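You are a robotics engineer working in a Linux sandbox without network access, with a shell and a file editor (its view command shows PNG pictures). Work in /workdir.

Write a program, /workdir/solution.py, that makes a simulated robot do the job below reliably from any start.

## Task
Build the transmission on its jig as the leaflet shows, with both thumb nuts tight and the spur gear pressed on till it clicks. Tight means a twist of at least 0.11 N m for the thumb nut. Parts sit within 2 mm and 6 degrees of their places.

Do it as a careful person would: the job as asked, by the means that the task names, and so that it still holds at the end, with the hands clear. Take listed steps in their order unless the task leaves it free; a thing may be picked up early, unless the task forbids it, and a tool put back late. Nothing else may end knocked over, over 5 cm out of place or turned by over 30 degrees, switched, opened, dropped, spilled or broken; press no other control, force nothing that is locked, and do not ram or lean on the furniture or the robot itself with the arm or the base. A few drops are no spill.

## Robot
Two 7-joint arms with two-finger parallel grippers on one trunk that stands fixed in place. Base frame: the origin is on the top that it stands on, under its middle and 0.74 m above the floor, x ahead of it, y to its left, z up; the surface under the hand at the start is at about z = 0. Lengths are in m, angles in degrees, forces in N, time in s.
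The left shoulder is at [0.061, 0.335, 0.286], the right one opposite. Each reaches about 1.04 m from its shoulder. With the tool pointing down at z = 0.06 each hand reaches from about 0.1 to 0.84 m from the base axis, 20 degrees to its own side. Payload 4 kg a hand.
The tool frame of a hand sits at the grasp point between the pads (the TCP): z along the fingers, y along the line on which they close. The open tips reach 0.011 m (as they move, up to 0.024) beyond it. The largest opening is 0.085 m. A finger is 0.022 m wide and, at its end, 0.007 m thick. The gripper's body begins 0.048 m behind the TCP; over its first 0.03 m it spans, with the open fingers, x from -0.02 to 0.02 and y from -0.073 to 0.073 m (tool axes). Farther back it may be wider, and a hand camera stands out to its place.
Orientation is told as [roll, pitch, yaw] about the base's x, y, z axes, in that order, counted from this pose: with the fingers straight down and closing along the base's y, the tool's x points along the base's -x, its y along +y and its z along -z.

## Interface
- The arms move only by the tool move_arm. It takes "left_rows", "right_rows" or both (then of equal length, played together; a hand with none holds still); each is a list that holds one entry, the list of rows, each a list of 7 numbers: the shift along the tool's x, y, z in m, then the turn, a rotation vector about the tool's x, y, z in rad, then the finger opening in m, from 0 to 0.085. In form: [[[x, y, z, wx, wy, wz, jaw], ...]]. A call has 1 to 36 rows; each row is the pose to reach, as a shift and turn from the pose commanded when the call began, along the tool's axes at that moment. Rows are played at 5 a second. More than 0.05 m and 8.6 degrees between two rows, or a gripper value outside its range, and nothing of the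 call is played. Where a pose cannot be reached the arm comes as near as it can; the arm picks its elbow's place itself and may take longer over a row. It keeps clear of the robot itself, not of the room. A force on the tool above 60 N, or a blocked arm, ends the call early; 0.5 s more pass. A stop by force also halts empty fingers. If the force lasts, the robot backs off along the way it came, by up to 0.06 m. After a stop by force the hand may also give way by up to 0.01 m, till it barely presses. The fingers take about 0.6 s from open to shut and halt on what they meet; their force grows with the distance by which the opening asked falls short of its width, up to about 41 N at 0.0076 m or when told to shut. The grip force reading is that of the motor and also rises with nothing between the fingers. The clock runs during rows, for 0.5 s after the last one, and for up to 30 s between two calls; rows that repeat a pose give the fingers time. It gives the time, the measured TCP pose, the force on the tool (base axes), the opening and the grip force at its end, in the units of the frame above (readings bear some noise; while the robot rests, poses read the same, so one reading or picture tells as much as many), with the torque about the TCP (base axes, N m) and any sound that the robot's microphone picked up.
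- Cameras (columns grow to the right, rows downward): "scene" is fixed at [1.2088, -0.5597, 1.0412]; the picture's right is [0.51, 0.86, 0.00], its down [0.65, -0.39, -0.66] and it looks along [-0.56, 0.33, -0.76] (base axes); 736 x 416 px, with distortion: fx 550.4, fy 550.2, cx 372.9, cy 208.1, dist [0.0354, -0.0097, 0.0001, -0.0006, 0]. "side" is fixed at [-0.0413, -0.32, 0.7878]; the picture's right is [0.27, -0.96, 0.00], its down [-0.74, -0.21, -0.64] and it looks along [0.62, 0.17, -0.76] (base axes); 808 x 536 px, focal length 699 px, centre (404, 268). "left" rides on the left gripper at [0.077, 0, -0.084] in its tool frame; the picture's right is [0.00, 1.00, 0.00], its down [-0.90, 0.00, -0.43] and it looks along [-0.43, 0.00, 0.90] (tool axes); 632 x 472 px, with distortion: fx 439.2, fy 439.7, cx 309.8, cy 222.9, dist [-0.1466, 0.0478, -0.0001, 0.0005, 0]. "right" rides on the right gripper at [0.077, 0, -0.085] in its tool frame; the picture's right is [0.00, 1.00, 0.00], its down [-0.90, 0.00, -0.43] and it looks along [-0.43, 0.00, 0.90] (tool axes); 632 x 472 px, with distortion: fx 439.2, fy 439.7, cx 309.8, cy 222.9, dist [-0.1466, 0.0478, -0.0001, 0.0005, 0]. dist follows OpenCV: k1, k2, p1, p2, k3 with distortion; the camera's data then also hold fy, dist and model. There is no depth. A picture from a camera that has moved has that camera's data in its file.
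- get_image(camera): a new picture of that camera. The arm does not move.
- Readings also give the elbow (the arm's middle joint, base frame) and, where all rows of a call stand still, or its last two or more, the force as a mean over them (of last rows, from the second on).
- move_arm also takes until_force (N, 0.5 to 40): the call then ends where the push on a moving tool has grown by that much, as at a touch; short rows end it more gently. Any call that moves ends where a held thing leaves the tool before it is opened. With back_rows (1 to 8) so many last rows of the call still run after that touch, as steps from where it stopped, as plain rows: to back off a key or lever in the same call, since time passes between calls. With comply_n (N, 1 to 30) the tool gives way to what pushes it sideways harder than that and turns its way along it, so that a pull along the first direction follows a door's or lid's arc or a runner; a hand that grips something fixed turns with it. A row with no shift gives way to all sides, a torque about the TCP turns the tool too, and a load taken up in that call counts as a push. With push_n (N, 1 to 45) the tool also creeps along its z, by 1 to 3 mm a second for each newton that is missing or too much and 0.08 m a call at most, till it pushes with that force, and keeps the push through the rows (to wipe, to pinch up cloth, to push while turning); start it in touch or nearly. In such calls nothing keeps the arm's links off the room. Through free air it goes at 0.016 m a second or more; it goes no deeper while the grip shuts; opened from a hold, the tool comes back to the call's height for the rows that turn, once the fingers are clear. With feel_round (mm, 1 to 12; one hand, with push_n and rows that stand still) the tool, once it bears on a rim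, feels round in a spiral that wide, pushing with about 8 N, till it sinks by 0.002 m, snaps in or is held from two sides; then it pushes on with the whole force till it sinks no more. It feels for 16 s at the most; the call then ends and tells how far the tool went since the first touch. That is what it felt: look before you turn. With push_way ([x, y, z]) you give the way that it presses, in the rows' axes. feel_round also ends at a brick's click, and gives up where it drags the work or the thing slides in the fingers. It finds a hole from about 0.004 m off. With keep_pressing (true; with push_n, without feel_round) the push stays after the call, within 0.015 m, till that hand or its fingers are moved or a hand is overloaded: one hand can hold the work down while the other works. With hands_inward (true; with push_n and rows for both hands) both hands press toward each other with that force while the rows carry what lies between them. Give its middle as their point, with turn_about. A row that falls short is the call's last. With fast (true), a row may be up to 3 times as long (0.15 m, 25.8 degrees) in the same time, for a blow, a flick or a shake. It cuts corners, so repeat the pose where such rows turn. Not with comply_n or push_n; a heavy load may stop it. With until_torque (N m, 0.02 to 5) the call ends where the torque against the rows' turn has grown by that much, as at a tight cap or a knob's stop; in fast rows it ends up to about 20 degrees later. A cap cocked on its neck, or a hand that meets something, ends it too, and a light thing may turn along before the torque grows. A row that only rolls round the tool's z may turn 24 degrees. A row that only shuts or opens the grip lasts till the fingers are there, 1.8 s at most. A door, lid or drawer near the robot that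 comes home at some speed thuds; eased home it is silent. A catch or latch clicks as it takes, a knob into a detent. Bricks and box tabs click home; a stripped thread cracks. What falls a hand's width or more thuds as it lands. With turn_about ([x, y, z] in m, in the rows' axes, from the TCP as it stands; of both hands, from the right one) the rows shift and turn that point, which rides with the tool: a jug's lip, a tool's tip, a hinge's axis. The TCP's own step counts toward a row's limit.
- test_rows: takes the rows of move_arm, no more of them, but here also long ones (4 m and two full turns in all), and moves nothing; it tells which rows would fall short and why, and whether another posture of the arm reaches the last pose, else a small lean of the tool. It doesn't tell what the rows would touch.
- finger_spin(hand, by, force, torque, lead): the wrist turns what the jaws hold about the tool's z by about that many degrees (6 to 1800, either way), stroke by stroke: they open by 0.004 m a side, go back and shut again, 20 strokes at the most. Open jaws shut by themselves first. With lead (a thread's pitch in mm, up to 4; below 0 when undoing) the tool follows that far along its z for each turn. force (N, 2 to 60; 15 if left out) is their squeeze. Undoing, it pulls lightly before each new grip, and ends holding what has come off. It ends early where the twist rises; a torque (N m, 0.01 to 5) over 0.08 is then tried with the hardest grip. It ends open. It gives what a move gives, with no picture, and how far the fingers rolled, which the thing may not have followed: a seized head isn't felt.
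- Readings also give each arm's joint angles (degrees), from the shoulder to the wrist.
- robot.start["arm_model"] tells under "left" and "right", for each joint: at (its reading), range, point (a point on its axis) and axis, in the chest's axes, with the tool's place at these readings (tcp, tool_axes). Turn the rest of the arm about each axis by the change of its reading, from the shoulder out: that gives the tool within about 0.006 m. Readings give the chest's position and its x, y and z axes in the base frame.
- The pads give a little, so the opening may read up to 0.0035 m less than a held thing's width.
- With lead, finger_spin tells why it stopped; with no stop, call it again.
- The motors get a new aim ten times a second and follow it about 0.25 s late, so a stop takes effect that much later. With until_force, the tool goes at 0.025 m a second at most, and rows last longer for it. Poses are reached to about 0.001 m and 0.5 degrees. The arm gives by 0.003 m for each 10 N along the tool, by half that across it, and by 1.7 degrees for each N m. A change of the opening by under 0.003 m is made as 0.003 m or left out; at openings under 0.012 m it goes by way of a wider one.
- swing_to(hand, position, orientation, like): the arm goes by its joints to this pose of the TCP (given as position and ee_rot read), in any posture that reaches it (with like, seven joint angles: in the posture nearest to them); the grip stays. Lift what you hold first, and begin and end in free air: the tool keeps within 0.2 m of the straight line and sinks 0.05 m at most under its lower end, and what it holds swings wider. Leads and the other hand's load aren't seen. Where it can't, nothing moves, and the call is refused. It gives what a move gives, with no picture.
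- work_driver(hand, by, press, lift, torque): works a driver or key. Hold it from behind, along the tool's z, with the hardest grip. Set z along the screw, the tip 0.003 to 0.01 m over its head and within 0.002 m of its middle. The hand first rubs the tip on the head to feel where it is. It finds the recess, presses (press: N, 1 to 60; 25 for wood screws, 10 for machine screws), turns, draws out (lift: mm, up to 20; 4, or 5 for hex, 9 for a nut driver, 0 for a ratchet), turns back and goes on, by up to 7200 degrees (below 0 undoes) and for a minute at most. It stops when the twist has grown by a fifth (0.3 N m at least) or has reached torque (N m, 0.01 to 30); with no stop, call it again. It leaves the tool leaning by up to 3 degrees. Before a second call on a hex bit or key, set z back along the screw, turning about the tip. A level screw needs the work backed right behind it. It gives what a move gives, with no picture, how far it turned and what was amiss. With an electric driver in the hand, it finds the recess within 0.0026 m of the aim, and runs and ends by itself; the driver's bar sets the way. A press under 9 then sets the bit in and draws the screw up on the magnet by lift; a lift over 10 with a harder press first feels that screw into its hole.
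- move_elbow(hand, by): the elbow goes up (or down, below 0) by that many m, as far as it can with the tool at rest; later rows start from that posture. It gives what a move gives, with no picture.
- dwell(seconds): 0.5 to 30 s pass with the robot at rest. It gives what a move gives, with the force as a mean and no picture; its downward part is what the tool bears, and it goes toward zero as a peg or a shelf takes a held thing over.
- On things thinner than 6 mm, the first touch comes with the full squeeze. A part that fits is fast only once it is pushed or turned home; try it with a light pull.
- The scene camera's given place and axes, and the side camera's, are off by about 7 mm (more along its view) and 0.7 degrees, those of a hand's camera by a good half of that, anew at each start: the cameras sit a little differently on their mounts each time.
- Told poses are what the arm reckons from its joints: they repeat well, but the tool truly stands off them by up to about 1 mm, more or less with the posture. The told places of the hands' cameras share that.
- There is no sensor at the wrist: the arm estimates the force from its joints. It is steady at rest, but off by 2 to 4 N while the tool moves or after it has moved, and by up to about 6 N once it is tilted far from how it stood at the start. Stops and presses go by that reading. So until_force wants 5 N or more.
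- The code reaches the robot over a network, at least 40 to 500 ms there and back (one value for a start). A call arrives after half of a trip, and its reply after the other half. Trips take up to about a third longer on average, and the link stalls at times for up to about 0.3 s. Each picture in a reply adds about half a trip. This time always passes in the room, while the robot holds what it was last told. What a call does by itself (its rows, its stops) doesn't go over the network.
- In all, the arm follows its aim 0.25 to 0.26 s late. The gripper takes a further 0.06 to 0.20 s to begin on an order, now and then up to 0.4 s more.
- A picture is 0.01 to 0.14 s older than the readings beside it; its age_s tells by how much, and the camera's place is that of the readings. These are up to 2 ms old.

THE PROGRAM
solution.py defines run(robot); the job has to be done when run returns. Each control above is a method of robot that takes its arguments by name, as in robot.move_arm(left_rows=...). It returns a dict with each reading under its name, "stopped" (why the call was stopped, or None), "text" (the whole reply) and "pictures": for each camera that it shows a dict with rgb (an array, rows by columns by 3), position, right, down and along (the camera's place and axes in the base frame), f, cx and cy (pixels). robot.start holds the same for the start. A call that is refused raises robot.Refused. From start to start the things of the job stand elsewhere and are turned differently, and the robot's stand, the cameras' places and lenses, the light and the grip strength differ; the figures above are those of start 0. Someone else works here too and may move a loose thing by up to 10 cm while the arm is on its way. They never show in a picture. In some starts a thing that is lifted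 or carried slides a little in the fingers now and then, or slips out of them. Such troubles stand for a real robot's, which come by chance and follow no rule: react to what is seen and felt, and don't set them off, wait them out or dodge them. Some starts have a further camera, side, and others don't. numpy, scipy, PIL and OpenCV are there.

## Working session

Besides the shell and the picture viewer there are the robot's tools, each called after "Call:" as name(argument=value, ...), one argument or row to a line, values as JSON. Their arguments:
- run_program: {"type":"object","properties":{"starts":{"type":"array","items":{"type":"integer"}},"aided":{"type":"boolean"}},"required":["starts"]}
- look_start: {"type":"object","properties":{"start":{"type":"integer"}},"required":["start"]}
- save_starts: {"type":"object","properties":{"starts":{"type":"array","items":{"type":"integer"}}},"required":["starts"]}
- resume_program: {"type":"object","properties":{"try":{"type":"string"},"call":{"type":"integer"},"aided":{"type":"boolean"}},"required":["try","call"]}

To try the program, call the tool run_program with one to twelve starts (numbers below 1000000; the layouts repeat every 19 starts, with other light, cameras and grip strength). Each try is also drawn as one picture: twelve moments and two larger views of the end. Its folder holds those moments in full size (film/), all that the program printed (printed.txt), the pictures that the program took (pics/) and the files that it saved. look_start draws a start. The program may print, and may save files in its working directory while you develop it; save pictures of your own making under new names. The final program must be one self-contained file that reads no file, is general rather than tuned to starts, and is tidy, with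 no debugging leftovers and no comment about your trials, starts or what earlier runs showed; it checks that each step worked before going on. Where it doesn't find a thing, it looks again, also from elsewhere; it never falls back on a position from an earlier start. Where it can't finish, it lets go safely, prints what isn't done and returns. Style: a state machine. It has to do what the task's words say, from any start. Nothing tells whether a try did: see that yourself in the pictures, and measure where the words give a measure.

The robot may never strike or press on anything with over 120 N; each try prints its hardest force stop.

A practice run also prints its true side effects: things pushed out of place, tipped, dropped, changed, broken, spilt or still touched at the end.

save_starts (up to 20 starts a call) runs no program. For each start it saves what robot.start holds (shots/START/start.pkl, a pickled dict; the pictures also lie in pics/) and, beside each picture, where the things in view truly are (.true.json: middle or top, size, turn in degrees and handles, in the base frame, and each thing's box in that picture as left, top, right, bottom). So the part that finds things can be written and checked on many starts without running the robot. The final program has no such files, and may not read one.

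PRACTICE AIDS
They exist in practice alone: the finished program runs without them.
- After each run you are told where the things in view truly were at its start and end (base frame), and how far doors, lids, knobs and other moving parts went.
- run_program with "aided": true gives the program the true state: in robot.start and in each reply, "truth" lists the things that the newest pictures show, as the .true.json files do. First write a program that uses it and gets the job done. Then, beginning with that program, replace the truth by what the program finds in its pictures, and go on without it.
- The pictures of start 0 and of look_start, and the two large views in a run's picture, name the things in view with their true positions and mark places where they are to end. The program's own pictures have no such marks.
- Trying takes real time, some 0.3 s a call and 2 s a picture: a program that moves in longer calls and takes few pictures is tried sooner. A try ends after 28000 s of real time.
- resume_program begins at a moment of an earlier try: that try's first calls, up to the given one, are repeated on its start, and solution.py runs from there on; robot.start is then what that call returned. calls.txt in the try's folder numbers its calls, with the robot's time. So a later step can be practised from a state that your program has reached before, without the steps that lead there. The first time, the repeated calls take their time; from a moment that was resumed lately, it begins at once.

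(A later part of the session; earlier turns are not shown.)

```bash
cd /workdir && cat src/a_geometry.py src/b_arm.py src/c_shapes.py
```

```text
"""Builds the transmission on its jig with the right arm and its hand camera.

Lengths are in mm, angles in degrees; poses are 4 x 4 matrices in the base frame.
"""
from dataclasses import dataclass
from functools import lru_cache
from itertools import islice, product

import cv2
import numpy as np
from scipy.ndimage import gaussian_filter1d, maximum_filter, minimum_filter
from scipy.optimize import least_squares
from scipy.spatial.transform import Rotation

# ---------------------------------------------------------------- geometry

UP = np.array([0.0, 0.0, 1.0])
FINGERS_DOWN = np.diag([-1.0, 1.0, -1.0])


def unit(v):
    return v / np.maximum(np.linalg.norm(v, axis=-1, keepdims=True), 1e-9)


def turn(vector):
    return Rotation.from_rotvec(vector, degrees=True).as_matrix()


def frame(position=(0, 0, 0), axes=np.eye(3)):
    position = np.asarray(position, float)
    pose = np.zeros(np.broadcast_shapes(position.shape[:-1], axes.shape[:-2]) + (4, 4))
    pose[..., :3, :3], pose[..., :3, 3], pose[..., 3, 3] = axes, position, 1
    return pose


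def flat(x=0, y=0, z=0, yaw=0):
    return frame((x, y, z), turn(UP * yaw))


def inverse(pose):
    return np.linalg.inv(pose)


def carry(pose, points):
    """The points (n x 3) of a frame, or of a stack of frames, in its parent frame."""
    return points @ np.swapaxes(pose[..., :3, :3], -1, -2) + pose[..., None, :3, 3]


def halfway(a, b):
    rotation = Rotation.from_matrix(np.array([a[:3, :3], b[:3, :3]])).mean()
    return frame((a[:3, 3] + b[:3, 3]) / 2, rotation.as_matrix())


def angle_between(a, b):
    return np.degrees(np.arccos(np.clip(np.sum(unit(a) * unit(b), -1), -1, 1)))


def swing(a, b):
    """The shortest rotation vector that takes direction a to direction b."""
    return unit(np.cross(a, b)) * angle_between(a, b)


def heading(v):
    return np.degrees(np.arctan2(v[..., 1], v[..., 0]))


def wrap(angle):
    return (angle + 180) % 360 - 180


def tool_pose(stance):
    """A stance is x, y, z, the lean about x and y, and the yaw of the tool."""
    stance = np.asarray(stance, float)
    lean = turn(stance[..., 3:6] * [1, 1, 0])
    return frame(stance[..., :3], lean @ turn(stance[..., 5:6] * UP) @ FINGERS_DOWN)


def stance_of(pose):
    lean = swing(-UP, pose[:3, 2])
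    yaw = heading((turn(-lean) @ pose[:3, :3] @ FINGERS_DOWN)[:, 0])
    return np.r_[pose[:3, 3], lean[:2], yaw]


# ---------------------------------------------------------------- the arm

SHOULDER = np.array([60.0, -335.0, 286.0])
UPPER_ARM, FOREARM, HAND = 421.0, 314.0, 310.0
HOME = np.array([420.0, -200.0, 280.0, 0.0, 0.0, 0.0])
HOME_JOINTS = [-10, 25, -30, 90, 15, 75, 140]
OPEN = 85.0


class Trouble(Exception):
    """A step did not go as planned."""


def overhang(gap):
    """How far the finger tips reach beyond the TCP at this opening."""
    return np.sqrt(56.0 ** 2 - (gap / 2 - 6.3) ** 2) - 31.7


def posture(poses):
    """Stretch, forearm twist, wrist bend and wrist roll at tool poses, with the elbow up."""
    x, y, z, tcp = (poses[..., :3, k] for k in range(4))
    span = tcp - HAND * z - SHOULDER
    stretch = np.linalg.norm(span, axis=-1, keepdims=True)
    out = span / stretch
    along = (UPPER_ARM ** 2 - FOREARM ** 2 + stretch ** 2) / (2 * stretch)
    rise = np.sqrt(np.maximum(UPPER_ARM ** 2 - along ** 2, 0))
    forearm = unit(span - along * out - rise * unit(UP - out * out[..., 2:]))
    twist = angle_between(np.cross(UP, out), np.cross(forearm, z))
    roll = wrap(np.degrees(np.arctan2(np.sum(forearm * y, -1), np.sum(forearm * x, -1))) - 10)
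    return stretch[..., 0], twist, angle_between(forearm, z), roll


def in_reach(poses, spare=0.0):
    """Whether the arm reaches these poses; spare (0 to 1) keeps it off its limits."""
    stretch, twist, bend, roll = posture(poses)
    return ((stretch > 265 + 20 * spare) & (stretch < 722 - 10 * spare) & (twist < 140 - 20 * spare)
            & (bend > 8 + 7 * spare) & (bend < 114 - 6 * spare) & (np.abs(roll) < 172 - 22 * spare))


def between(stances, step=40.0, lean=7.5):
    """Stances along straight legs through the given ones, close enough to be rows."""
    path = []
    for a, b in zip(stances[:-1], stances[1:]):
        d = b - a
        count = max(np.linalg.norm(d[:3]) / step, np.linalg.norm(d[3:]) / lean)
        path += list(np.linspace(a, b, int(np.ceil(count - 1e-6)) + 1)[1:])
    return np.array(path or stances[-1:])


class Arm:
    """One arm, commanded in the base frame.

    aim is the pose from which rows count. It is drawn toward the readings after each move,
    so that the next one makes up for the error of the last.
    """

    def __init__(self, robot, side):
        self.robot, self.side = robot, side
        self.reply = robot.start
        self.aim = self.pose
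        self.jaw = min(self.gap, OPEN)
        self.heard = ""

    def reading(self, name):
        return np.array(self.reply[f"{self.side}_{name}"], float)

    @property
    def pose(self):
        axes = Rotation.from_euler("xyz", self.reading("ee_rot"), degrees=True).as_matrix()
        return frame(self.reading("position") * 1000, axes @ FINGERS_DOWN)

    @property
    def gap(self):
        return float(self.reading("finger_gap")) * 1000

    @property
    def force(self):
        return self.reading("ft_force")

    @property
    def roll(self):
        return self.reading("joint angles")[6]

    @property
    def why(self):
        return self.reply["stopped"] or "out of reach"

    def note(self, reply):
        self.reply = reply
        self.heard += reply.get("heard", "")

    def rows(self, poses, jaw):
        steps = inverse(self.aim) @ poses
        turns = Rotation.from_matrix(steps[:, :3, :3]).as_rotvec()
        for k in range(1, len(turns)):
            if np.linalg.norm(turns[k] - turns[k - 1]) > np.pi:
                turns[k] -= 2 * np.pi * unit(turns[k])
        return np.c_[steps[:, :3, 3] / 1000, turns, np.full(len(poses), jaw / 1000)].tolist()

    def can_play(self, poses, then=()):
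        """Whether the robot finds the poses, and then some more, in reach."""
        poses = np.array([*poses[np.linspace(0, len(poses) - 1, min(len(poses), 30)).astype(int)], *then])
        return "fall short" not in self.robot.test_rows(**{f"{self.side}_rows": [self.rows(poses, self.jaw)]})["text"]

    def play(self, poses, jaw=None, **options):
        """Moves through the poses; tells whether the last one was reached."""
        self.jaw = self.jaw if jaw is None else float(np.clip(jaw, 0, OPEN))
        for first in range(0, len(poses), 20):
            leg, start = poses[first:first + 20], self.aim
            rows = {f"{self.side}_rows": [self.rows(leg, self.jaw)]}
            self.note(self.robot.move_arm(**rows, **options))
            if self.reply["stopped"] or "out of reach" in self.reply["text"]:
                self.aim = self.pose
                if "on the row's line" in self.reply["text"]:
                    way = unit(leg[-1][:3, 3] - start[:3, 3])
                    gone = way @ (self.pose[:3, 3] - start[:3, 3])
                    self.aim = frame(start[:3, 3] + gone * way, start[:3, :3])
                return False
            self.aim = halfway(leg[-1], self.pose)
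        return True

    def move(self, goal, jaw=None, step=40.0, **options):
        """Moves straight to a pose, turning the short way."""
        start, end = stance_of(self.aim), stance_of(goal)
        end[5] = start[5] + wrap(end[5] - start[5])
        return self.play(tool_pose(between([start, end], step)), jaw, **options)

    def shift(self, by, **options):
        return self.move(frame(by) @ self.aim, **options)

    def bear_down(self, target, limit, step=2.5):
        """Steps down over a target position till the push passes the limit, and keeps that push straight.

        After each step it yields how far the tool is above the target and how far it sank.
        """
        idle, push, off = self.force, np.zeros(3), self.pose[:3, 3] - target
        while push[2] < limit and off[2] > -3:
            aside = np.clip(0.015 * np.clip(push[2], 0, 10) * push - 0.7 * off, -1.5, 1.5)
            goal, before = frame([*aside[:2], -step]) @ self.aim, off[2]
            if not self.play(np.array([goal, goal])):
                return
            self.aim, push, off = goal, self.force - idle, self.pose[:3, 3] - target
            LOG.append(("down", off, push))
            yield off[2], before - off[2]

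    def relax(self):
        """Takes the push off."""
        self.move(frame(self.pose[:3, 3], self.aim[:3, :3]), step=8)

    def set_jaw(self, jaw):
        self.play(self.aim[None], jaw)

    def call(self, control, **arguments):
        self.note(getattr(self.robot, control)(hand=self.side, **arguments))
        self.aim = self.pose

    def rest(self):
        self.note(self.robot.dwell(seconds=0.5))


# ---------------------------------------------------------------- shapes


@dataclass
class Solid:
    """An upright prism: a disc, drawn out by length along x and by width to either side.

    edges names those that show in pictures: t the top rim, b the bottom rim, s the sides.
    """
    r: float
    z0: float
    z1: float
    edges: str = ""
    paint: str = ""
    x: float = 0.0
    y: float = 0.0
    length: float = 0.0
    width: float = 0.0
    taper: float = 0.0
    hole: bool = False
    inset: float = 0.25

    def distance(self, p):
        along, across = p[..., 0] - self.x, np.maximum(np.abs(p[..., 1] - self.y) - self.width, 0)
        slope = self.taper / self.length if self.taper else 0.0
        s = np.clip(along - across * slope / np.sqrt(1 - slope ** 2), 0, self.length)
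        side = np.hypot(along - s, across) - self.r + s * slope
        end = np.maximum(self.z0 - p[..., 2], p[..., 2] - self.z1) - 0.5 * self.hole
        return np.where((side > 0) & (end > 0), np.hypot(side, end), np.maximum(side, end))

    def rim(self, z, inset=0.0, spacing=2.0):
        """Points and tangents round the outline at height z."""
        angle = np.radians(np.arange(0.5, 361))
        out = np.c_[np.cos(angle), np.sin(angle)]
        far = self.length * out[:, :1] > self.taper
        outline = (out * (self.r - self.taper * far - inset) + [self.x, self.y]
                   + np.c_[far * self.length, np.sign(out[:, 1]) * self.width])
        run = np.r_[0, np.cumsum(np.linalg.norm(np.diff(outline, axis=0), axis=1))]
        at = np.linspace(0, run[-1], max(14, int(run[-1] / spacing)), endpoint=False)
        here, ahead = (np.c_[np.interp(s, run, outline[:, 0]), np.interp(s, run, outline[:, 1]), 0 * s + z]
                       for s in (at, at + 0.05))
        return here, unit(ahead - here)


class Shape:
    """A rigid thing as a list of solids and holes, with its edges and painted spots."""

    def __init__(self, name, solids, spacing=2.0):
        self.name, self.solids = name, solids
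        rims, spots = [], []
        for s in solids:
            for letter, z, up in (("t", s.z1, 1), ("b", s.z0, -1)):
                if letter in s.edges:
                    points, tangents = s.rim(z, spacing=spacing)
                    beside = points + np.cross(tangents, UP) - up * UP
                    keep = s.hole | (self.distance(beside) > 0) | (s.z1 - s.z0 < 1)
                    rims.append((points[keep], tangents[keep]))
            if s.paint:
                for z, inset in ((s.z0, s.inset), (s.z1, s.inset), ((s.z0 + s.z1) / 2, 0)):
                    points = s.rim(z, inset * s.r, 3 * spacing)[0]
                    spots += [(p, s.paint) for p in points[np.abs(self.distance(points)) < 0.3]]
        if rims:
            self.points, self.tangents = map(np.concatenate, zip(*rims))
            self.spots, self.paints = map(np.array, zip(*spots))
        self.hull = np.concatenate([s.rim(z, spacing=5.0)[0] for s in solids if not s.hole for z in (s.z0, s.z1)])
        self.centre = (self.hull.min(0) + self.hull.max(0)) / 2
        self.radius = np.linalg.norm(self.hull - self.centre, axis=1).max()

    def distance(self, p):
        d = np.full(p.shape[:-1], np.inf)
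        for s in self.solids:
            d = np.maximum(d, -s.distance(p)) if s.hole else np.minimum(d, s.distance(p))
        return d

    def edges(self, eye):
        """The rims, and the sides of the round solids as they show from the eye."""
        points, tangents = [self.points], [self.tangents]
        for s in self.solids:
            if "s" in s.edges:
                toward = eye - [s.x, s.y, eye[2]]
                half = np.degrees(np.arccos(min(1, s.r / max(np.linalg.norm(toward), 1e-6))))
                heights = np.arange(s.z0 + 1.5, s.z1 - 1, 1.5)[:, None]
                steep = np.linalg.norm(toward) < 0.2 * abs(eye[2] - s.z1)
                for side in () if steep else (-half, half):
                    points.append([s.x, s.y, 0] + s.r * turn(UP * side) @ unit(toward) + heights * UP)
                    tangents.append(np.ones_like(heights) * UP)
        return np.concatenate(points), np.concatenate(tangents)

    def hides(self, points, eye):
        """Which of the points this shape hides from the eye; both in its own frame."""
        rays = unit(eye - points)
        nearest = np.sum((self.centre - points) * rays, -1)
        passing = np.linalg.norm(points + nearest[:, None] * rays - self.centre, axis=1) < self.radius
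        steps = np.maximum(nearest[passing, None] - self.radius, 1) + np.arange(0, 2 * self.radius, 2.5)
        hidden = np.zeros(len(points), bool)
        trail = points[passing, None] + steps[..., None] * rays[passing, None]
        hidden[passing] = (self.distance(trail) < -0.2).any(axis=1)
        return hidden


IDLER_X, TOP_X, STUD_X, STUD_Y = 40.8, 65.6, 30.0, 38.0
CASE = dict(length=TOP_X, taper=14.4)

JIG = Shape("jig", [
    Solid(5, 0, 8, "t", x=-38, length=134, width=49),
    *[Solid(3.9, 8, 8.4, "t", x=x, y=y) for x in (-34, 91.8) for y in (-45, 45)],
    Solid(32.2, 14, 44, "t", "black", inset=0.05, **CASE),
    Solid(8.5, 34, 44, x=STUD_X, width=STUD_Y),
    *[Solid(5, 8, 34, x=STUD_X, y=y) for y in (-STUD_Y, STUD_Y)],
    *[Solid(2.5, 44, 69, "s", x=STUD_X, y=y) for y in (-STUD_Y, STUD_Y)],
    Solid(28.9, 34, 44, hole=True, **CASE),
    Solid(14.6, 29, 34, "t", hole=True),
    Solid(8.1, 14, 29, "t", hole=True),
    *[Solid(4.3, 26, 34, "t", x=x, hole=True) for x in (IDLER_X, TOP_X)],
], spacing=3.0)
BLOCK = Shape("gear block", [Solid(2, 0, 22, "t", "wood", x=-83, length=166, width=30, inset=3)], spacing=5.0)
LEAFLET = Shape("leaflet", [Solid(5, -120, 3, x=-210, length=420, y=120, width=180)])

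BEARING = Shape("bearing", [
    Solid(13.9, 0, 8, "tb"),
    Solid(11.7, 7.9, 8, "t", "navy", inset=0.15),
    Solid(8.2, 7.9, 8, "t"),
    Solid(6, 0, 8, "t", hole=True),
], spacing=1.5)
DIFFERENTIAL = Shape("differential gear", [
    Solid(25.8, 17, 29.5, "tb", "cream"),
    Solid(16.3, 29.5, 31, "", "cream"),
    Solid(5.6, 1.5, 17, "s"),
    Solid(5.6, 31, 56.5, "s", "black"),
    Solid(4.2, 0, 58, "tb"),
])
IDLER = Shape("idler gear", [
    Solid(14.5, 13, 24.5, "tb", "brass"),
    Solid(6.6, 24.5, 27, "t"),
    Solid(4, 1.2, 13, "s"),
    Solid(4, 27, 38.8, "s"),
    Solid(2.8, 0, 40, "tb"),
], spacing=1.5)
TOP_SHAFT = Shape("top shaft", [
    Solid(10.4, 14, 26, "tbs", "steel"),
    Solid(4, 1.2, 14, "s"),
    Solid(5, 26, 46.7, "ts"),
    Solid(3.45, 46.7, 57.8, "s"),
    Solid(2.3, 0, 59, "tb"),
], spacing=1.5)
COVER = Shape("cover", [
    Solid(32.2, 0, 14, "t", "red", **CASE),
    Solid(8.5, 0, 14, "", "red", x=STUD_X, width=STUD_Y),
    Solid(17.5, 14, 18.6, "t"),
    Solid(14.2, 14, 18.6, "t", hole=True),
    Solid(7.05, 0, 14, "t", hole=True),
    Solid(4.57, 0, 14, "t", x=IDLER_X, hole=True),
    Solid(5.63, 0, 14, "t", x=TOP_X, hole=True),
    *[Solid(3.05, 0, 14, "t", x=STUD_X, y=y, hole=True) for y in (-STUD_Y, STUD_Y)],
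])
NUT = Shape("thumb nut", [
    Solid(9.2, 3, 13, "tbs", "blue"),
    Solid(6, 0, 3),
    Solid(2.9, 0, 13, "t", hole=True),
], spacing=1.5)
SPUR = Shape("spur gear", [
    Solid(26.7, 0, 5, "t", "white", inset=0.15),
    Solid(9, 5, 15, "t", "white"),
    Solid(3.5, 0, 15, "t", hole=True),
])


def box_points(x, y, z, spacing):
    """Points on the faces of a box given by three ranges; the first eight are its corners."""
    corners = np.stack(np.meshgrid(x, y, z), -1).reshape(-1, 3)
    ticks = [np.linspace(*r, int(np.ceil(abs(r[1] - r[0]) / spacing)) + 1) for r in (x, y, z)]
    grid = np.stack(np.meshgrid(*ticks), -1).reshape(-1, 3)
    return np.r_[corners, grid[np.isin(grid, corners).any(1) & ~np.isin(grid, corners).all(1)]]


def finger_boxes(gap):
    """The pads and links of both fingers, in the tool frame."""
    tip, inner = overhang(gap), gap / 2
    pieces = [((-11, 11), (inner, inner + 7.5), (tip - 38, tip), 4),
              ((-13, 13), (inner + 7, inner + 15), (tip - 42, tip - 15), 7),
              ((-19, 19), (inner * 0.6, inner + 31), (-78, tip - 42), 13)]
    return [box_points(x, side * np.array(y), z, spacing) for x, y, z, spacing in pieces for side in (-1, 1)]


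@lru_cache(64)
def hand_points(gap):
    body = box_points((-38, 38), (-48, 48), (-150, -70), 20)
    camera = box_points((40, 105), (-28, 28), (-125, -72), 14)
    wrist = box_points((-45, 45), (-45, 45), (-340, -150), 32)
    return np.concatenate(finger_boxes(gap) + [body, camera, wrist])


@dataclass(eq=False)
class Thing:
    """A shape at a pose."""
    shape: Shape
    pose: np.ndarray

    @property
    def centre(self):
        return carry(self.pose, self.shape.centre[None])[0]

    @property
    def tilt(self):
        return angle_between(self.pose[:3, 2], UP)

    def distance(self, points):
        return self.shape.distance(carry(inverse(self.pose), points))

    def hides(self, points, eye):
        local = carry(inverse(self.pose), np.r_[points, [eye]])
        return self.shape.hides(local[:-1], local[-1])
```

```bash
cd /workdir && cat src/d_vision.py src/e_scene.py
```

```text
# ---------------------------------------------------------------- pictures

# Lowest and highest log red and log blue (over green) and log brightness, against the table's.
PAINTS = {
    "table": ((-0.05, -0.05, -1.0), (0.05, 0.05, 1.0)),
    "steel": ((0.05, -0.33, -1.3), (0.25, -0.03, 2.0)),
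    "white": ((0.07, -0.18, -0.2), (0.2, -0.02, 2.0)),
    "paper": ((0.07, -0.25, -0.5), (0.25, -0.02, 2.0)),
    "black": ((0.02, -0.42, -4.0), (0.3, -0.01, -0.7)),
    "cream": ((0.08, -0.4, -0.5), (0.21, -0.19, 2.0)),
    "brass": ((0.03, -2.0, -2.0), (0.34, -0.42, 2.0)),
    "wood": ((0.25, -0.52, -1.0), (0.46, -0.24, 1.0)),
    "red": ((0.5, -0.4, -3.0), (3.0, 0.15, 1.0)),
    "blue": ((-5.0, 0.02, -3.0), (-0.38, 0.8, 1.0)),
    "navy": ((-0.38, 0.06, -1.5), (0.12, 0.6, 1.0)),
}


def log_colours(rgb):
    r, g, b = np.moveaxis(np.log(cv2.GaussianBlur(rgb, (0, 0), 0.8) + 6), -1, 0)
    return np.stack([r - g, b - g, (r + g + b) / 3], -1)


def sample(image, uv):
    rows = uv.astype(np.float32).reshape(len(uv), -1, 2)
    values = cv2.remap(image, rows[..., 0], rows[..., 1], cv2.INTER_LINEAR, borderMode=cv2.BORDER_CONSTANT)
    return values.reshape(uv.shape[:-1] + image.shape[2:])


def nudge(x):
    return frame(x[:3], turn(x[3:6]))


class Camera:
    """The hand camera: where it sits on the tool, how far off that it truly is, the table's hue."""

    def __init__(self, picture, tool):
        axes = Rotation.from_matrix(np.array([picture["right"], picture["down"], picture["along"]], float).T)
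        self.on_tool = inverse(tool) @ frame(np.array(picture["position"]) * 1000, axes.as_matrix())
        self.error = np.eye(4)
        self.table_hue = None


class View:
    """One picture of the hand camera."""

    def __init__(self, camera, picture, tool, gap):
        self.camera, self.tool, self.gap = camera, tool, gap
        self.rgb = picture["rgb"].astype(np.float32)
        self.told = tool @ camera.on_tool
        self.focal = np.array([picture["f"], picture.get("fy", picture["f"])])
        self.middle = np.array([picture["cx"], picture["cy"]])
        self.lens = np.array(picture.get("dist", np.zeros(5)), float)
        self.maps = {}

    @property
    def pose(self):
        return self.told @ self.camera.error

    @property
    def eye(self):
        return self.pose[:3, 3]

    def pixels(self, q):
        """Where points given in the camera's frame show."""
        x, y = (np.clip(q[..., k] / np.maximum(q[..., 2], 1), -1.3, 1.3) for k in (0, 1))
        k1, k2, p1, p2, k3 = self.lens
        r = x * x + y * y
        gain = 1 + r * (k1 + r * (k2 + r * k3))
        bent = np.stack([x * gain + 2 * p1 * x * y + p2 * (r + 2 * x * x),
                         y * gain + 2 * p2 * x * y + p1 * (r + 2 * y * y)], -1)
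        return bent * self.focal + self.middle

    def project(self, points):
        return self.pixels(carry(inverse(self.pose), points))

    def without(self, mask, bodies):
        """The mask with 0 where the bodies, each a set of points, show."""
        mask = mask.copy()
        for points in bodies:
            cv2.fillConvexPoly(mask, cv2.convexHull(self.project(points).astype(np.int32)), 0)
        return cv2.erode(mask, np.ones((5, 5)))

    def clear(self):
        """1 where the picture shows the room, 0 on the fingers and the border."""
        key = self.camera.error.tobytes()
        if key not in self.maps:
            mask = np.zeros(self.rgb.shape[:2], np.float32)
            mask[4:-4, 4:-4] = 1
            self.maps[key] = self.without(mask, [carry(self.tool, box) for box in finger_boxes(self.gap)])
        return self.maps[key]

    def shows(self, points, things=()):
        seen = sample(self.clear(), self.project(points)) > 0.9
        for thing in things:
            if seen.any():
                seen[seen] = ~thing.hides(points[seen], self.eye)
        return seen

    def colours(self):
        if "colours" not in self.maps:
            colours = log_colours(self.rgb) - np.r_[self.camera.table_hue, 0].astype(np.float32)
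            table = np.linalg.norm(colours[..., :2], axis=-1) < 0.06
            colours[..., 2] -= np.median(colours[..., 2][table if table.any() else ~table])
            self.maps["colours"] = colours
        return self.maps["colours"]

    def paint(self, name):
        """1 where the picture has a paint, 0 elsewhere."""
        if name not in self.maps:
            self.maps[name] = cv2.inRange(self.colours(), *PAINTS[name]).astype(np.float32) / 255
        return self.maps[name]

    def grain(self, blur):
        """The direction of the edges at each pixel, as cosine and sine of twice its angle."""
        if blur not in self.maps:
            soft = cv2.GaussianBlur(np.sqrt(self.rgb), (0, 0), blur)
            gx, gy = (cv2.Sobel(soft, cv2.CV_32F, k, 1 - k) * (blur / 8) for k in (1, 0))
            xx, yy, xy = (gx * gx).sum(-1), (gy * gy).sum(-1), (gx * gy).sum(-1)
            lines = np.stack([xx - yy, 2 * xy], -1) / (xx + yy + 0.3 ** 2)[..., None]
            self.maps[blur] = lines * self.clear()[..., None]
        return self.maps[blur]

    def edges(self, thing, others):
        """The visible edge points of a thing, in its own frame, and their normals in the picture."""
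        points, tangents = thing.shape.edges(carry(inverse(thing.pose), self.eye[None])[0])
        seen = self.shows(carry(thing.pose, points), [thing, *others])
        points, tangents = points[seen], tangents[seen]
        way = unit(self.project(carry(thing.pose, points + 0.05 * tangents)) - self.project(carry(thing.pose, points)))
        return points, way[:, ::-1] * [1, -1]

    def scale(self, point):
        """Pixels for each mm at a point."""
        return self.focal[0] / np.linalg.norm(point - self.eye)

    def nearest_edges(self, uv, normals, reach, breadth):
        """For each pixel, the offset along its normal to the likeliest edge, and that edge's contrast."""
        steps = np.arange(-np.ceil(reach) - 3, np.ceil(reach) + 3.1, 0.5)
        across = uv[:, None] + steps[:, None] * normals[:, None]
        along = (normals[:, ::-1] * [1, -1])[:, None]
        profile = np.mean([sample(self.rgb, across + k * breadth * along) for k in np.linspace(-1, 1, 5)], 0)
        slope = 2 * np.linalg.norm(gaussian_filter1d(profile, 1.6, axis=1, order=1), axis=2)
        peak = (slope == maximum_filter(slope, (1, 3))) & (np.abs(steps) <= reach)
        appeal = peak * np.sqrt(slope) * np.exp(-(steps / reach) ** 2)
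        best = np.clip(appeal.argmax(1), 1, len(steps) - 2)
        before, at, after = (slope[np.arange(len(uv)), best + k] for k in (-1, 0, 1))
        offset = steps[best] + 0.25 * (before - after) / np.minimum(before - 2 * at + after, -1e-6)
        return np.where(peak.any(1), offset, reach), at * peak.any(1)


def align(thing, views, spread, others=(), axes=np.eye(3), reaches=(4, 3, 2.5, 2, 2)):
    """Fits a thing's edges to the pictures; gives the moved thing and the share of its edges that match.

    spread tells how far it may shift along, and turn about, the given axes.
    """
    pivot, spread, x = frame(thing.centre, axes), np.array(spread, float), np.zeros(6)
    local = inverse(pivot) @ thing.pose
    for reach in reaches:
        now = Thing(thing.shape, pivot @ nudge(x) @ local)
        trials = np.array([pivot @ nudge(x + 0.01 * step) @ local for step in np.eye(6)])
        normal, pull, matches = np.diag(spread ** -2), -x / spread ** 2, []
        for view in views:
            points, normals = view.edges(now, others)
            if len(points) < 8:
                continue
            uv, scale = view.project(carry(now.pose, points)), view.scale(now.centre)
            offset, contrast = view.nearest_edges(uv, normals, reach, max(1.0, 1.1 * scale))
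            slopes = np.sum((view.project(carry(trials, points)) - uv) * normals, -1) / 0.01
            weight = np.clip(contrast / 8 - 0.15, 0, 1) / (1 + (3 * offset / reach) ** 2)
            weight /= max(1, weight.sum() / 25)
            normal += (slopes * weight) @ slopes.T
            pull += (slopes * weight) @ offset
            matches.append((np.abs(offset) < 0.7 + 0.3 * scale) & (contrast > 2.5))
        x += np.linalg.solve(normal, pull)
    return Thing(thing.shape, pivot @ nudge(x) @ local), np.concatenate(matches).mean() if matches else 0.0


def likeness(thing, shifts, views, others=()):
    """How well the pictures show the thing's edges and its paints, at each of some shifts."""
    edges, paints = [], []
    for view in views:
        points, normals = view.edges(thing, others)
        if len(points) < 8:
            continue
        slide = view.project(thing.centre + shifts) - view.project(thing.centre[None])
        uv = view.project(carry(thing.pose, points)) + slide[:, None]
        twice = np.c_[normals[:, 0] ** 2 - normals[:, 1] ** 2, 2 * normals[:, 0] * normals[:, 1]]
        blur = 1.0 if view.scale(thing.centre) < 1.8 else 1.8
        edges.append(np.sum(sample(view.grain(blur), uv) * twice, -1))
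        spots = carry(thing.pose, thing.shape.spots)
        seen = view.shows(spots, [thing, *others])
        for name in set(thing.shape.paints[seen]):
            uv = view.project(spots[seen & (thing.shape.paints == name)]) + slide[:, None]
            paints.append(sample(view.paint(name), uv))
    if not paints:
        return np.zeros(len(shifts)), np.zeros(len(shifts))
    return np.hstack(edges).mean(1), np.hstack(paints).mean(1)


def likeliest(thing, shifts, views, others=()):
    """The thing at that shift where the pictures look most like it."""
    edges, paints = likeness(thing, shifts, views, others)
    return Thing(thing.shape, frame(shifts[np.argmax(2 * edges + paints)]) @ thing.pose)


def sureness(thing, match, views, others, painted=True):
    """How sure it is that the pictures show a fitted thing, from 0 to 1."""
    edges, paints = likeness(thing, np.zeros((1, 3)), views, others)
    return match * np.clip(edges[0] / 0.15, 0, 1) * (min(1, paints[0] / 0.5) if painted else 1)


def slide(thing, before, after):
    """By how many pixels a held thing shows shifted from one picture to the next; inf if it looks unlike."""
    bodies = [carry(thing.pose, np.r_[s.rim(s.z0)[0], s.rim(s.z1)[0]]) for s in thing.shape.solids if not s.hole]
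    on = 1 - before.without(np.ones_like(before.clear()), bodies)[..., None]
    then, now = before.grain(1.2) * on, after.grain(1.2)
    scores = cv2.matchTemplate(now, then[16:-16, 16:-16], cv2.TM_CCORR)
    if scores.max() < 0.25 * np.linalg.norm(then) * np.linalg.norm(now * on):
        return np.inf
    return np.linalg.norm(np.array(np.unravel_index(scores.argmax(), scores.shape)) - 16)


LOG = []

# ---------------------------------------------------------------- finding things

CELL = 4.0
GRID = np.stack(np.meshgrid(np.arange(110, 1010, CELL), np.arange(-364, 260, CELL), [0.0]), -1)[:, :, 0]
LEAFLET_SLOPE = 63.0
SURE = 0.55
WIDE_REACHES = (12, 9, 7, 5, 4, 3, 2.5, 2)

# The tilts in which a thing comes to rest, and the yaws in which it looks different.
TILTS = {BEARING: (0, 90), DIFFERENTIAL: (0, 41, 128), IDLER: (0, 49, 127), TOP_SHAFT: (0, 96),
         COVER: (0,), NUT: (0, 90), SPUR: (0,), BLOCK: (0,), JIG: (0,)}
YAWS = {JIG: range(0, 360, 10), COVER: range(0, 360, 10), BLOCK: range(0, 180, 6)}


def square(half, step, axes=np.eye(3)[:2]):
    ticks = np.arange(-half, half + 0.01, step)
    return np.stack(np.meshgrid(ticks, ticks), -1).reshape(-1, 2) @ axes


def resting(shape, axes, spot):
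    """The thing turned by axes, with its middle over a spot and its lowest point at the spot's height."""
    middle = axes @ shape.centre
    return Thing(shape, frame(spot - [middle[0], middle[1], (shape.hull @ axes[2]).min()], axes))


def from_above(views, paint, heights, known=()):
    """For each cell of the grid, the share of the pictures that show a paint at its height."""
    points = GRID + np.asarray(heights)[..., None] * UP
    found, seen = np.zeros((2,) + GRID.shape[:2])
    for view in views:
        uv = view.project(points)
        hulls = [carry(thing.pose, thing.shape.hull) for thing in known]
        weight = sample(view.without(view.clear(), [hull[hull[:, 2] > -2] for hull in hulls]), uv)
        found, seen = found + weight * sample(view.paint(paint), uv), seen + weight
    return found / np.maximum(seen, 0.5)


def calibrate(jig, views):
    """Finds the camera's error on its mount, and the jig, from pictures taken round the jig."""
    camera, sights = views[0].camera, []
    for view in views:
        starts = []
        for nearer, yaw in product((-8, 0, 8), (-6, -3, 0, 3, 6)):
            start = Thing(JIG, frame(nearer * unit(view.eye - jig.centre)) @ jig.pose @ flat(yaw=yaw))
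            shifts = square(18, 1.5)
            scores = likeness(start, shifts, [view])[0]
            starts.append((scores.max(), Thing(JIG, frame(shifts[scores.argmax()]) @ start.pose)))
        tries = [align(start, [view], [8, 8, 8, 0.7, 0.7, 2], reaches=(6, 5, 4, 3, 2.5, 2, 2))
                 for _, start in sorted(starts, key=lambda s: -s[0])[:3]]
        seen, match = max(tries, key=lambda t: t[1])
        if match > 0.65:
            sights.append((view.told, carry(inverse(view.pose) @ seen.pose, JIG.points[::10])))
    if len(sights) < 3:
        raise Trouble("the jig shows in too few pictures")

    def misfit(x):
        points = carry(flat(x[6], x[7], 0, x[8]), JIG.points[::10])
        apart = np.ravel([carry(told @ nudge(x), seen) - points for told, seen in sights])
        return np.r_[apart / np.sqrt(len(points)) / 0.3, x[:6] / [3, 3, 6, 0.4, 0.4, 0.4]]

    x = least_squares(misfit, np.r_[np.zeros(6), jig.pose[:2, 3], heading(jig.pose[:3, 0])]).x
    camera.error = nudge(x)
    LOG.append(('calibrated', x, len(sights), np.sqrt((misfit(x)[:-6] ** 2).sum() / len(sights)) * 0.3))
    return Thing(JIG, flat(x[6], x[7], 0, x[8]))


def find_leaflet(views):
    """The leaflet, from the line along which its paper meets the table."""
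    paper = from_above(views, "paper", 2.0).astype(np.float32)
    paper[GRID[..., 1] < 0] = 0
    best = (0.3, None)
    for yaw in np.arange(-40, 40.1, 1.0):
        turned = carry(flat(560, 120, 0, yaw), GRID - [560, -50, 0])
        strip = cv2.blur(sample(paper, (turned - GRID[0, 0])[..., :2] / CELL), (int(420 / CELL), 2),
                         borderType=cv2.BORDER_CONSTANT)
        step = strip[2:] - strip[:-2]
        row, column = np.unravel_index(step.argmax(), step.shape)
        if step[row, column] > best[0]:
            foot = (turned[row, column] + turned[row + 1, column]) / 2
            best = step[row, column], flat(*foot, yaw) @ frame(axes=turn([LEAFLET_SLOPE, 0, 0]))
    return None if best[1] is None else Thing(LEAFLET, best[1])


class Scene:
    """What is known to stand on the table."""

    def __init__(self):
        self.things = []

    def near(self, point, reach, but=()):
        return [t for t in self.things if t not in but and np.linalg.norm(t.centre - point) < reach + t.shape.radius]

    def floor(self, points):
        """The height of what lies under points."""
        height = np.zeros(points.shape[:-1])
        for thing in self.things:
            if thing.shape in (JIG, BLOCK, COVER) and thing.tilt < 5:
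                for level in sorted({s.z0 if s.hole else s.z1 for s in thing.shape.solids}):
                    z = thing.pose[2, 3] + level
                    under = thing.distance(points * [1, 1, 0] + (z - 0.7) * UP) < 0
                    height = np.where(under, np.maximum(height, z), height)
        return height

    def seeds(self, shape, views, known):
        """The spots that most look like the shape's paint, leaving out what shows the known things."""
        paint = shape.paints[0]
        lift = shape.spots[shape.paints == paint, 2].mean()
        found = from_above(views, paint, self.floor(GRID) + lift, known)
        size = 0.45 * shape.radius / CELL
        found = cv2.GaussianBlur(found, (0, 0), size) - 0.6 * cv2.GaussianBlur(found, (0, 0), 3 * size)
        seeds = []
        while len(seeds) < (2 if shape in YAWS else 8) and found.max() > 0.02:
            seeds.append(GRID[np.unravel_index(found.argmax(), found.shape)])
            found[np.abs(GRID - seeds[-1]).max(-1) < max(17, shape.radius / 2)] = 0
        return seeds

    def settle(self, thing, views, but=(), painted=True):
        """Fits a resting thing to the pictures; gives it and how sure that is."""
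        others = self.near(thing.centre, 80, but)
        large = thing.shape in YAWS
        spread = [6, 6, 0.2, 0.15, 0.15, 6 if large else 0.01] if thing.tilt < 3 else [6, 6, 1, 6, 6, 8]
        thing, match = align(thing, views, spread, others, reaches=WIDE_REACHES if large else (5, 4, 3, 2.5, 2, 2))
        return thing, sureness(thing, match, views, others, painted)

    def guesses(self, shape, tilt, seed, views):
        """The likeliest pose round a seed for each level and yaw, with its score."""
        shifts = square(max(12, shape.radius // 4), 1.5 if shape.radius < 40 else 3)
        others = self.near(seed, 80)
        levels = self.floor(seed + shifts)
        for level in np.unique(levels):
            if np.mean(levels == level) > 0.08:
                for yaw in range(0, 360, 15) if tilt else YAWS.get(shape, [0]):
                    thing = resting(shape, turn(UP * yaw) @ turn([0, tilt, 0]), seed + level * UP)
                    edges, paints = likeness(thing, shifts, views, others)
                    scores = (2 * edges + paints) - (levels != level)
                    yield scores.max(), Thing(shape, frame(shifts[scores.argmax()]) @ thing.pose)

    def find_at(self, shape, views, seeds):
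        """The best match for the shape round the seeds that is no known thing, and how sure it is."""
        best = None, 0.0
        for tilt in TILTS[shape]:
            guesses = []
            for seed in seeds[:3] if tilt else seeds:
                showing = [v for v in views if v.shows(np.array([seed + shape.centre[2] * UP]))[0]]
                showing.sort(key=lambda v: -v.scale(seed))
                guesses += [(*g, showing[:5]) for g in self.guesses(shape, tilt, seed, showing[:2 if tilt else 4])]
            for _, guess, showing in sorted(guesses, key=lambda g: -g[0])[:4]:
                thing, sure = self.settle(guess, showing)
                sure *= 1 - tilt / 800
                overlap = min([t.distance(carry(thing.pose, shape.hull)).min() for t in self.things], default=0)
                twin = any(t.shape is shape and np.linalg.norm(t.centre - thing.centre) < 8 for t in self.things)
                if overlap > -3 and not twin and sure > best[1]:
                    best = thing, sure
            if best[1] > 0.75:
                break
        return best

    def find(self, shape, views):
        """Looks for the shape on the bare table, then beside the known things, then on them."""
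        spots = GRID[::5, ::5].reshape(-1, 3)
        best = None, 0.0
        for seeds in (self.seeds(shape, views, self.things),
                      self.seeds(shape, views, [t for t in self.things if t.shape is LEAFLET]),
                      [] if shape in YAWS else list(spots[self.floor(spots) > 0])):
            if best[1] < SURE:
                best = max(best, self.find_at(shape, views, seeds), key=lambda found: found[1])
        return best
```

```bash
cd /workdir && cat src/f_plan.py dev/rec.py rv.py t_v.py ed.py
```

```text
# ---------------------------------------------------------------- planning

CAMERA_AHEAD = np.diag([1.0, -1.0, -1.0])
STAND_OFF = 60.0
LEANS = (0, -10, 10, -20, 20, -28, 28, -35, 35, -41, 41, -47, 47, -53, 53)
POST = Shape("post", [Solid(65, 0, 450)])
ROBOT_POSTS = [Thing(POST, flat(x, y)) for x, y in ((0, 0), (60, -335), (60, 335))]


@dataclass
class Pinch:
    """Where the pads can pinch a shape; fits tells whether it can go into its seat from there."""
    width: float
    tip_heights: tuple
    spins: tuple = tuple(range(0, 360, 15))
    x: float = 0.0
    y: float = 0.0
    fits: bool = True


PINCHES = {
    BEARING: [Pinch(27.5, (3.2, 4.4))],
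    DIFFERENTIAL: [Pinch(11.1, (36, 40, 45, 49))],
    IDLER: [Pinch(8.0, (29.3, 31.5, 34))],
    TOP_SHAFT: [Pinch(9.9, (31, 35, 39, 41.5))],
    COVER: [Pinch(64.9, (2.5, 5, 8), (0, -10, 10)),
            Pinch(64.9, (2.5, 5, 8), (180, 170, 190), fits=False),
            *[Pinch(17.0, (2.5, 5, 8), (90, 270), STUD_X, y, False) for y in (-37, 37)]],
    NUT: [Pinch(18.6, (4, 6, 8.5))],
    SPUR: [Pinch(17.7, (7, 9, 11))],
}


@dataclass
class Grasp:
    tool: np.ndarray
    width: float
    jaw: float
    fits: bool
    cost: float

    @property
    def stand_off(self):
        return self.tool @ frame((0, 0, -STAND_OFF))


def clearance(points, things, most=25.0):
    """How near the points come to the things."""
    points = points.reshape(-1, 3)
    for thing in things:
        near = points[np.sum((points - thing.centre) ** 2, -1) < (thing.shape.radius + most) ** 2]
        most = min(most, thing.distance(near).min(initial=most))
    return most


def swept(points, way, step=5.0):
    """The points at steps along a straight way."""
    return points + np.linspace(0, 1, int(np.linalg.norm(way) / step) + 2)[:, None, None] * way


def turned_by(a, b):
    """The angle between the axes of poses."""
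    return np.degrees(np.arccos(np.clip((np.sum(a[..., :3, :3] * b[..., :3, :3], (-1, -2)) - 1) / 2, -1, 1)))


def crowding(room):
    return 1.5 * max(0, 7 - room) ** 2


def grasp_options(part, tool):
    """The grasps of a part that are in reach, with what they cost before looking at what is in the way."""
    for pinch in PINCHES[part.shape]:
        spin, lean, tip, offset = np.array(list(product(pinch.spins, LEANS, pinch.tip_heights, (0, -7, 7)))).T
        zero = np.zeros_like(tip)
        axes = turn(np.c_[zero, zero, spin]) @ turn(np.c_[zero, lean, zero]) @ CAMERA_AHEAD
        tools = (part.pose @ frame(np.c_[zero + pinch.x, zero + pinch.y, tip], axes)
                 @ frame(np.c_[offset, zero, zero - overhang(pinch.width)]))
        backed = tools @ frame((0, 0, -STAND_OFF))
        fits = pinch.fits & (lean == 0)
        costs = (45 * ~fits + np.abs(lean) / 3 + 1.5 * (tip - tip.min()) + np.abs(offset)
                 + 15 * ~(in_reach(tools, 1) & in_reach(backed, 1)) + 12 * np.abs(tools[:, 2, 1])
                 + 10 * (1 + tools[:, 2, 2]) + turned_by(tools, tool) / 25 + 4 * (part.shape is COVER) * (spin % 90 > 0))
        for k in np.flatnonzero(in_reach(tools) & in_reach(backed) & (tools[:, 2, 2] < -0.5)):
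            for spare, extra in ((16, 0), (8, 5)):
                yield Grasp(tools[k], pinch.width, min(OPEN, pinch.width + spare), fits[k], costs[k] + extra)


def best_grasp(part, others, tool, barred):
    """The cheapest grasp at which the hand touches nothing else, or None."""
    best = None
    for grasp in sorted(grasp_options(part, tool), key=lambda g: g.cost):
        if best and best.cost <= grasp.cost:
            break
        shut = carry(grasp.tool, hand_points(grasp.width + 2.6))
        if shut[:, 2].min() < 1.2 or clearance(shut, [part]) < 1.1 or any(turned_by(grasp.tool, b) < 14 for b in barred):
            continue
        coming = swept(carry(grasp.tool, hand_points(grasp.jaw)), -STAND_OFF * grasp.tool[:3, 2], 8)
        room = min(clearance(shut, others, 7), clearance(coming, others, 7))
        grasp.cost += crowding(room)
        if room > 1 and coming[..., 2].min() > 1.2 and clearance(coming, [part], 2) > 1.1:
            best = min(best or grasp, grasp, key=lambda g: g.cost)
    return best


def between_pads(in_hand, meant, middle):
    """A part's pose in the tool frame once the pads have squared and centred it; meant is the tool on the part."""
    axis = in_hand[:3, 2]
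    axes = turn(swing(axis, axis * [1, 0, 1])) @ in_hand[:3, :3]
    return frame(carry(in_hand, meant[None, :3, 3])[0] * [1, 0, 1] + [0, middle, 0] - axes @ meant[:3, 3], axes)


def way_out(part, others):
    """The step aside that lets a part rise freely, and the room that it then has."""
    def room(step):
        return clearance(swept(carry(part.pose, part.shape.hull) + step + 4 * UP, 60 * UP, 3), others, 4)

    steps = [np.zeros(3)] + [size * turn(UP * yaw)[:, 0] for size in (4, 8) for yaw in range(0, 360, 30)]
    step = max(steps, key=lambda s: room(s) - 0.05 * np.linalg.norm(s))
    return step, room(step)


def routes(arm, goal, body, things):
    """Ways to a tool pose, as rows, along which the body (points in the tool frame) touches nothing."""
    start, end = stance_of(arm.aim), stance_of(goal)
    ends = carry(np.array([arm.aim, goal]), body)
    room = min(clearance(ends, things), ends[..., 2].min()) - 1.5
    end[5] = start[5] + wrap(end[5] - start[5])
    for height, by_home, extra_turn in product((0, 130, 220), (False, True), (0, -360, 360)):
        last = end + [0, 0, 0, 0, 0, extra_turn]
        high = [np.r_[s[:2], max(s[2], height), s[3:]] for s in (start, last)]
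        middle = [np.r_[HOME[:5], (start[5] + last[5]) / 2]] if by_home else []
        stances = [start, high[0], *middle, high[1], last]
        poses = tool_pose(between(stances, 12, 4))
        roll = np.unwrap(np.r_[arm.roll, posture(poses)[3]], period=360)
        if abs(roll[-1]) < 180 and in_reach(poses[3:], -0.5).all():
            points = carry(poses, body)
            if min(clearance(points, things), points[..., 2].min()) > room:
                yield tool_pose(between(stances))
import pickle as _pk, time as _tm
_job=None;_f=open('trace.txt','w');_n=[0]
def _fmt(v):
    if isinstance(v,np.ndarray): return np.array2string(v,precision=2,suppress_small=True,max_line_width=200)
    if isinstance(v,(float,np.floating)): return f'{v:.2f}'
    if isinstance(v,(tuple,list)): return '('+' '.join(_fmt(x) for x in v)+')'
    return str(v)
class _Log:
    def append(self,e): _f.write('    '+' '.join(_fmt(x) for x in e)+'\n');_f.flush()
LOG=_Log()
class _Robot:
    def __init__(s,r): s.r=r;s.start=r.start;s.Refused=r.Refused;s.calls=0;s.truth=r.start.get('truth')
    def __getattr__(s,k):
        f=getattr(s.r,k)
        def g(**a):
            s.calls+=1;r=f(**a)
            if r.get('truth'): s.truth=r['truth']
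            L=[l for l in r.get('text','').split('\n') if l.startswith(('heard','stopped')) and 'as much as was asked' not in l or 'out of reach' in l or 'fall short' in l]
            if L: LOG.append(('!',s.calls,k,' | '.join(L)[:300]))
            return r
        return g
_SH={x.name:x for x in (JIG,BLOCK,LEAFLET,BEARING,DIFFERENTIAL,IDLER,TOP_SHAFT,COVER,NUT,SPUR,POST)}
_CL={c.__name__:c for c in (Thing,Grasp,Scene,Camera)}
def _pack(o,memo):
    if isinstance(o,Shape): return ('@shape',o.name)
    if isinstance(o,Step): return ('@step',o.name)
    if type(o).__name__ in _CL:
        if id(o) in memo: return ('@ref',id(o))
        memo.add(id(o));return ('@obj',type(o).__name__,id(o),{k:_pack(v,memo) for k,v in vars(o).items()})
    if isinstance(o,View): return ('@obj','View',id(o),dict({k:_pack(v,memo) for k,v in vars(o).items()},maps={},rgb=o.rgb.astype(np.uint8))) if _job.in_hand is not None else None
    if isinstance(o,list): return [_pack(x,memo) for x in o]
    return o
def _unpack(o,memo):
    if isinstance(o,tuple) and o and isinstance(o[0],str) and o[0][:1]=='@':
        if o[0]=='@shape': return _SH[o[1]]
        if o[0]=='@step': return [x for x in STEPS if x.name==o[1]][0]
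        if o[0]=='@ref': return memo[o[1]]
        c=globals()[o[1]];x=memo[o[2]]=c.__new__(c);x.__dict__.update({k:_unpack(v,memo) for k,v in o[3].items()})
        if o[1]=='View': x.rgb=x.rgb.astype(np.float32)
        return x
    if isinstance(o,list): return [_unpack(x,memo) for x in o]
    return o
def _save(job,name):
    memo=set();d={k:_pack(v,memo) for k,v in vars(job).items() if k not in('robot','arm')}
    with open('states.pkl','ab') as f: _pk.dump((job.robot.calls,name,d,job.arm.aim,job.arm.jaw,job.arm.heard),f)
def _restore(job,run,call):
    with open(f'/workdir/runs/{run}/states.pkl','rb') as f:
        while True:
            c,name,d,aim,jaw,heard=_pk.load(f)
            if c==call: break
    memo={};job.__dict__.update({k:_unpack(v,memo) for k,v in d.items()});job.arm.aim,job.arm.jaw,job.arm.heard=aim,jaw,heard;job.robot.calls=call
    return name
def _wrap(name):
    f=getattr(Job,name)
    def g(self):
        _f.write(f"[{self.robot.calls} t{self.arm.reply['time_s']:.0f} c{_tm.process_time():.0f}] {self.step.name}: {name} q{_fmt(self.arm.reading('joint angles').round())}\n");_f.flush();self._state=name;_save(self,name)
        try: return f(self)
        except Exception as e:
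            _f.write(f'    TROUBLE {type(e).__name__} {e}\n');_f.flush();raise
    setattr(Job,name,g)
for _k,_v in list(vars(Job).items()):
    if _k in 'prepare survey search choose inspect pick set_down bring offer press screw check recover finish'.split() or _k in globals().get('MORE_STATES',()): _wrap(_k)
def _look(self):
    self.arm.rest();p=self.robot.get_image(camera='right')['pictures']['right'];v=View(self.camera,p,self.arm.pose,self.arm.gap)
    d=dict(pic=p,tool=self.arm.pose,work=self.work,gap=self.arm.gap,state=self._state,step=self.step.name,error=self.camera.error,on_tool=self.camera.on_tool,hue=self.camera.table_hue,in_hand=self.in_hand,
           things=[(t.shape.name,t.pose) for t in self.scene.things],fitted=[(t.shape.name,t.pose) for t in self.fitted],part=self.part and (self.part.shape.name,self.part.pose),truth=self.robot.truth,call=self.robot.calls)
    _pk.dump(d,open(f'v{_n[0]:03d}.pkl','wb'));LOG.append(('view',_n[0]));_n[0]+=1
    return v
Job.look=_look
def run(robot):
    global _job
    cv2.setNumThreads(1)
    r=_Robot(robot)
    if 'RESUME' in globals():
        if 'right' not in (r.start.get('pictures') or {}): r.start=dict(r.start,pictures=robot.get_image(camera='right')['pictures'])
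        _job=Job(r);_job.prepare=getattr(_job,_restore(_job,*RESUME))
    else: _job=Job(r)
    _job.run()
from core import *
import core,pickle,glob,data
np.set_printoptions(suppress=True,precision=2,linewidth=170)
SH={s.name:s for s in (JIG,BLOCK,LEAFLET,BEARING,DIFFERENTIAL,IDLER,TOP_SHAFT,COVER,NUT,SPUR)}
def load(run,n):
    d=pickle.load(open(f'runs/{run}/v{n:03d}.pkl','rb'))
    cam=Camera.__new__(Camera);cam.on_tool=d['on_tool'];cam.error=d['error'];cam.table_hue=d['hue']
    v=View(cam,d['pic'],d['tool'],d['gap']);v.d=d
    v.things=[Thing(SH[n],p) for n,p in d['things']];v.fitted=[Thing(SH[n],p) for n,p in d['fitted']]
    v.held=Thing(SH[d['part'][0]],v.tool@d['in_hand']) if d['in_hand'] is not None else None
    return v
def index(run):
    out=[]
    for f in sorted(glob.glob(f'runs/{run}/v*.pkl')):
        d=pickle.load(open(f,'rb'));out.append((int(f[-7:-4]),d['step'],d['state']))
    return out
def draw(v,things,s=1,gamma=.7,box=None,dots=True):
    im=cv2.resize((255*(v.rgb/255)**gamma).astype(np.uint8),None,fx=s,fy=s,interpolation=cv2.INTER_CUBIC)
    for t in things if dots else []:
        if t.shape is LEAFLET: continue
        P,n=v.edges(t,[o for o in things if o is not t])
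        for p in (v.project(carry(t.pose,P)) if len(P) else []): cv2.circle(im,tuple(np.round((p+.5)*s-.5).astype(int)),1 if s>1 else 0,(0,255,0) if t is not things[0] else (255,0,255),-1)
    if box: im=im[int(box[1]*s):int(box[3]*s),int(box[0]*s):int(box[2]*s)]
    return im
from rv import *
import sys
def tiles(items,out,cols=4,s=2,half=75,dots=True):
    ims=[]
    for run,step,state,k in items:
        idx=[n for n,a,b in index(run) if a==step and b==state]
        if len(idx)<=k: continue
        v=load(run,idx[k]);nm=v.d['part'][0]
        if state=='check':
            st=[x for x in STEPS if x.name==step][0];t=Thing(st.shape,v.d['work']@flat(st.x,st.y,st.seat))
        else: t=v.held or Thing(SH[nm],v.d['part'][1])
        c=v.project(t.centre[None])[0];h=max(half,t.shape.radius*v.scale(t.centre)*.9)
        im=draw(v,[t],s=4,dots=dots)
        im=cv2.getRectSubPix(im,(int(8*h),int(8*h)),(float(c[0]*4),float(c[1]*4)))
        im=cv2.resize(im,(2*half*s,2*half*s),interpolation=cv2.INTER_AREA)
        cv2.putText(im,f'{run[4:]} {state} {idx[k]}',(3,14),0,.45,(255,255,0),1);ims.append(im)
    while len(ims)%cols: ims.append(ims[0]*0)
    cv2.imwrite(out,np.vstack([np.hstack(ims[i:i+cols]) for i in range(0,len(ims),cols)])[...,::-1])
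if __name__=='__main__':
    r='017_start0'
    tiles([(r,'idler gear','inspect',0),(r,'idler gear','pick',0),(r,'idler gear','offer',0),(r,'idler gear','check',0),(r,'top shaft','inspect',0),(r,'top shaft','pick',0),(r,'top shaft','offer',0),(r,'top shaft','check',0)],'v/a.png',s=2,half=85)
def sub(path, old, new):
    path='/workdir/'+path
    s=open(path).read(); assert s.count(old)==1,(path,old,s.count(old)); open(path,'w').write(s.replace(old,new))
def between(path, first, until, new):
    """replace from the line starting with `first` up to (not including) `until`"""
    path='/workdir/'+path
    s=open(path).read(); assert s.count(first)==1,(first,s.count(first)); a=s.index(first); b=s.index(until,a+1)
    open(path,'w').write(s[:a]+new+s[b:])
```

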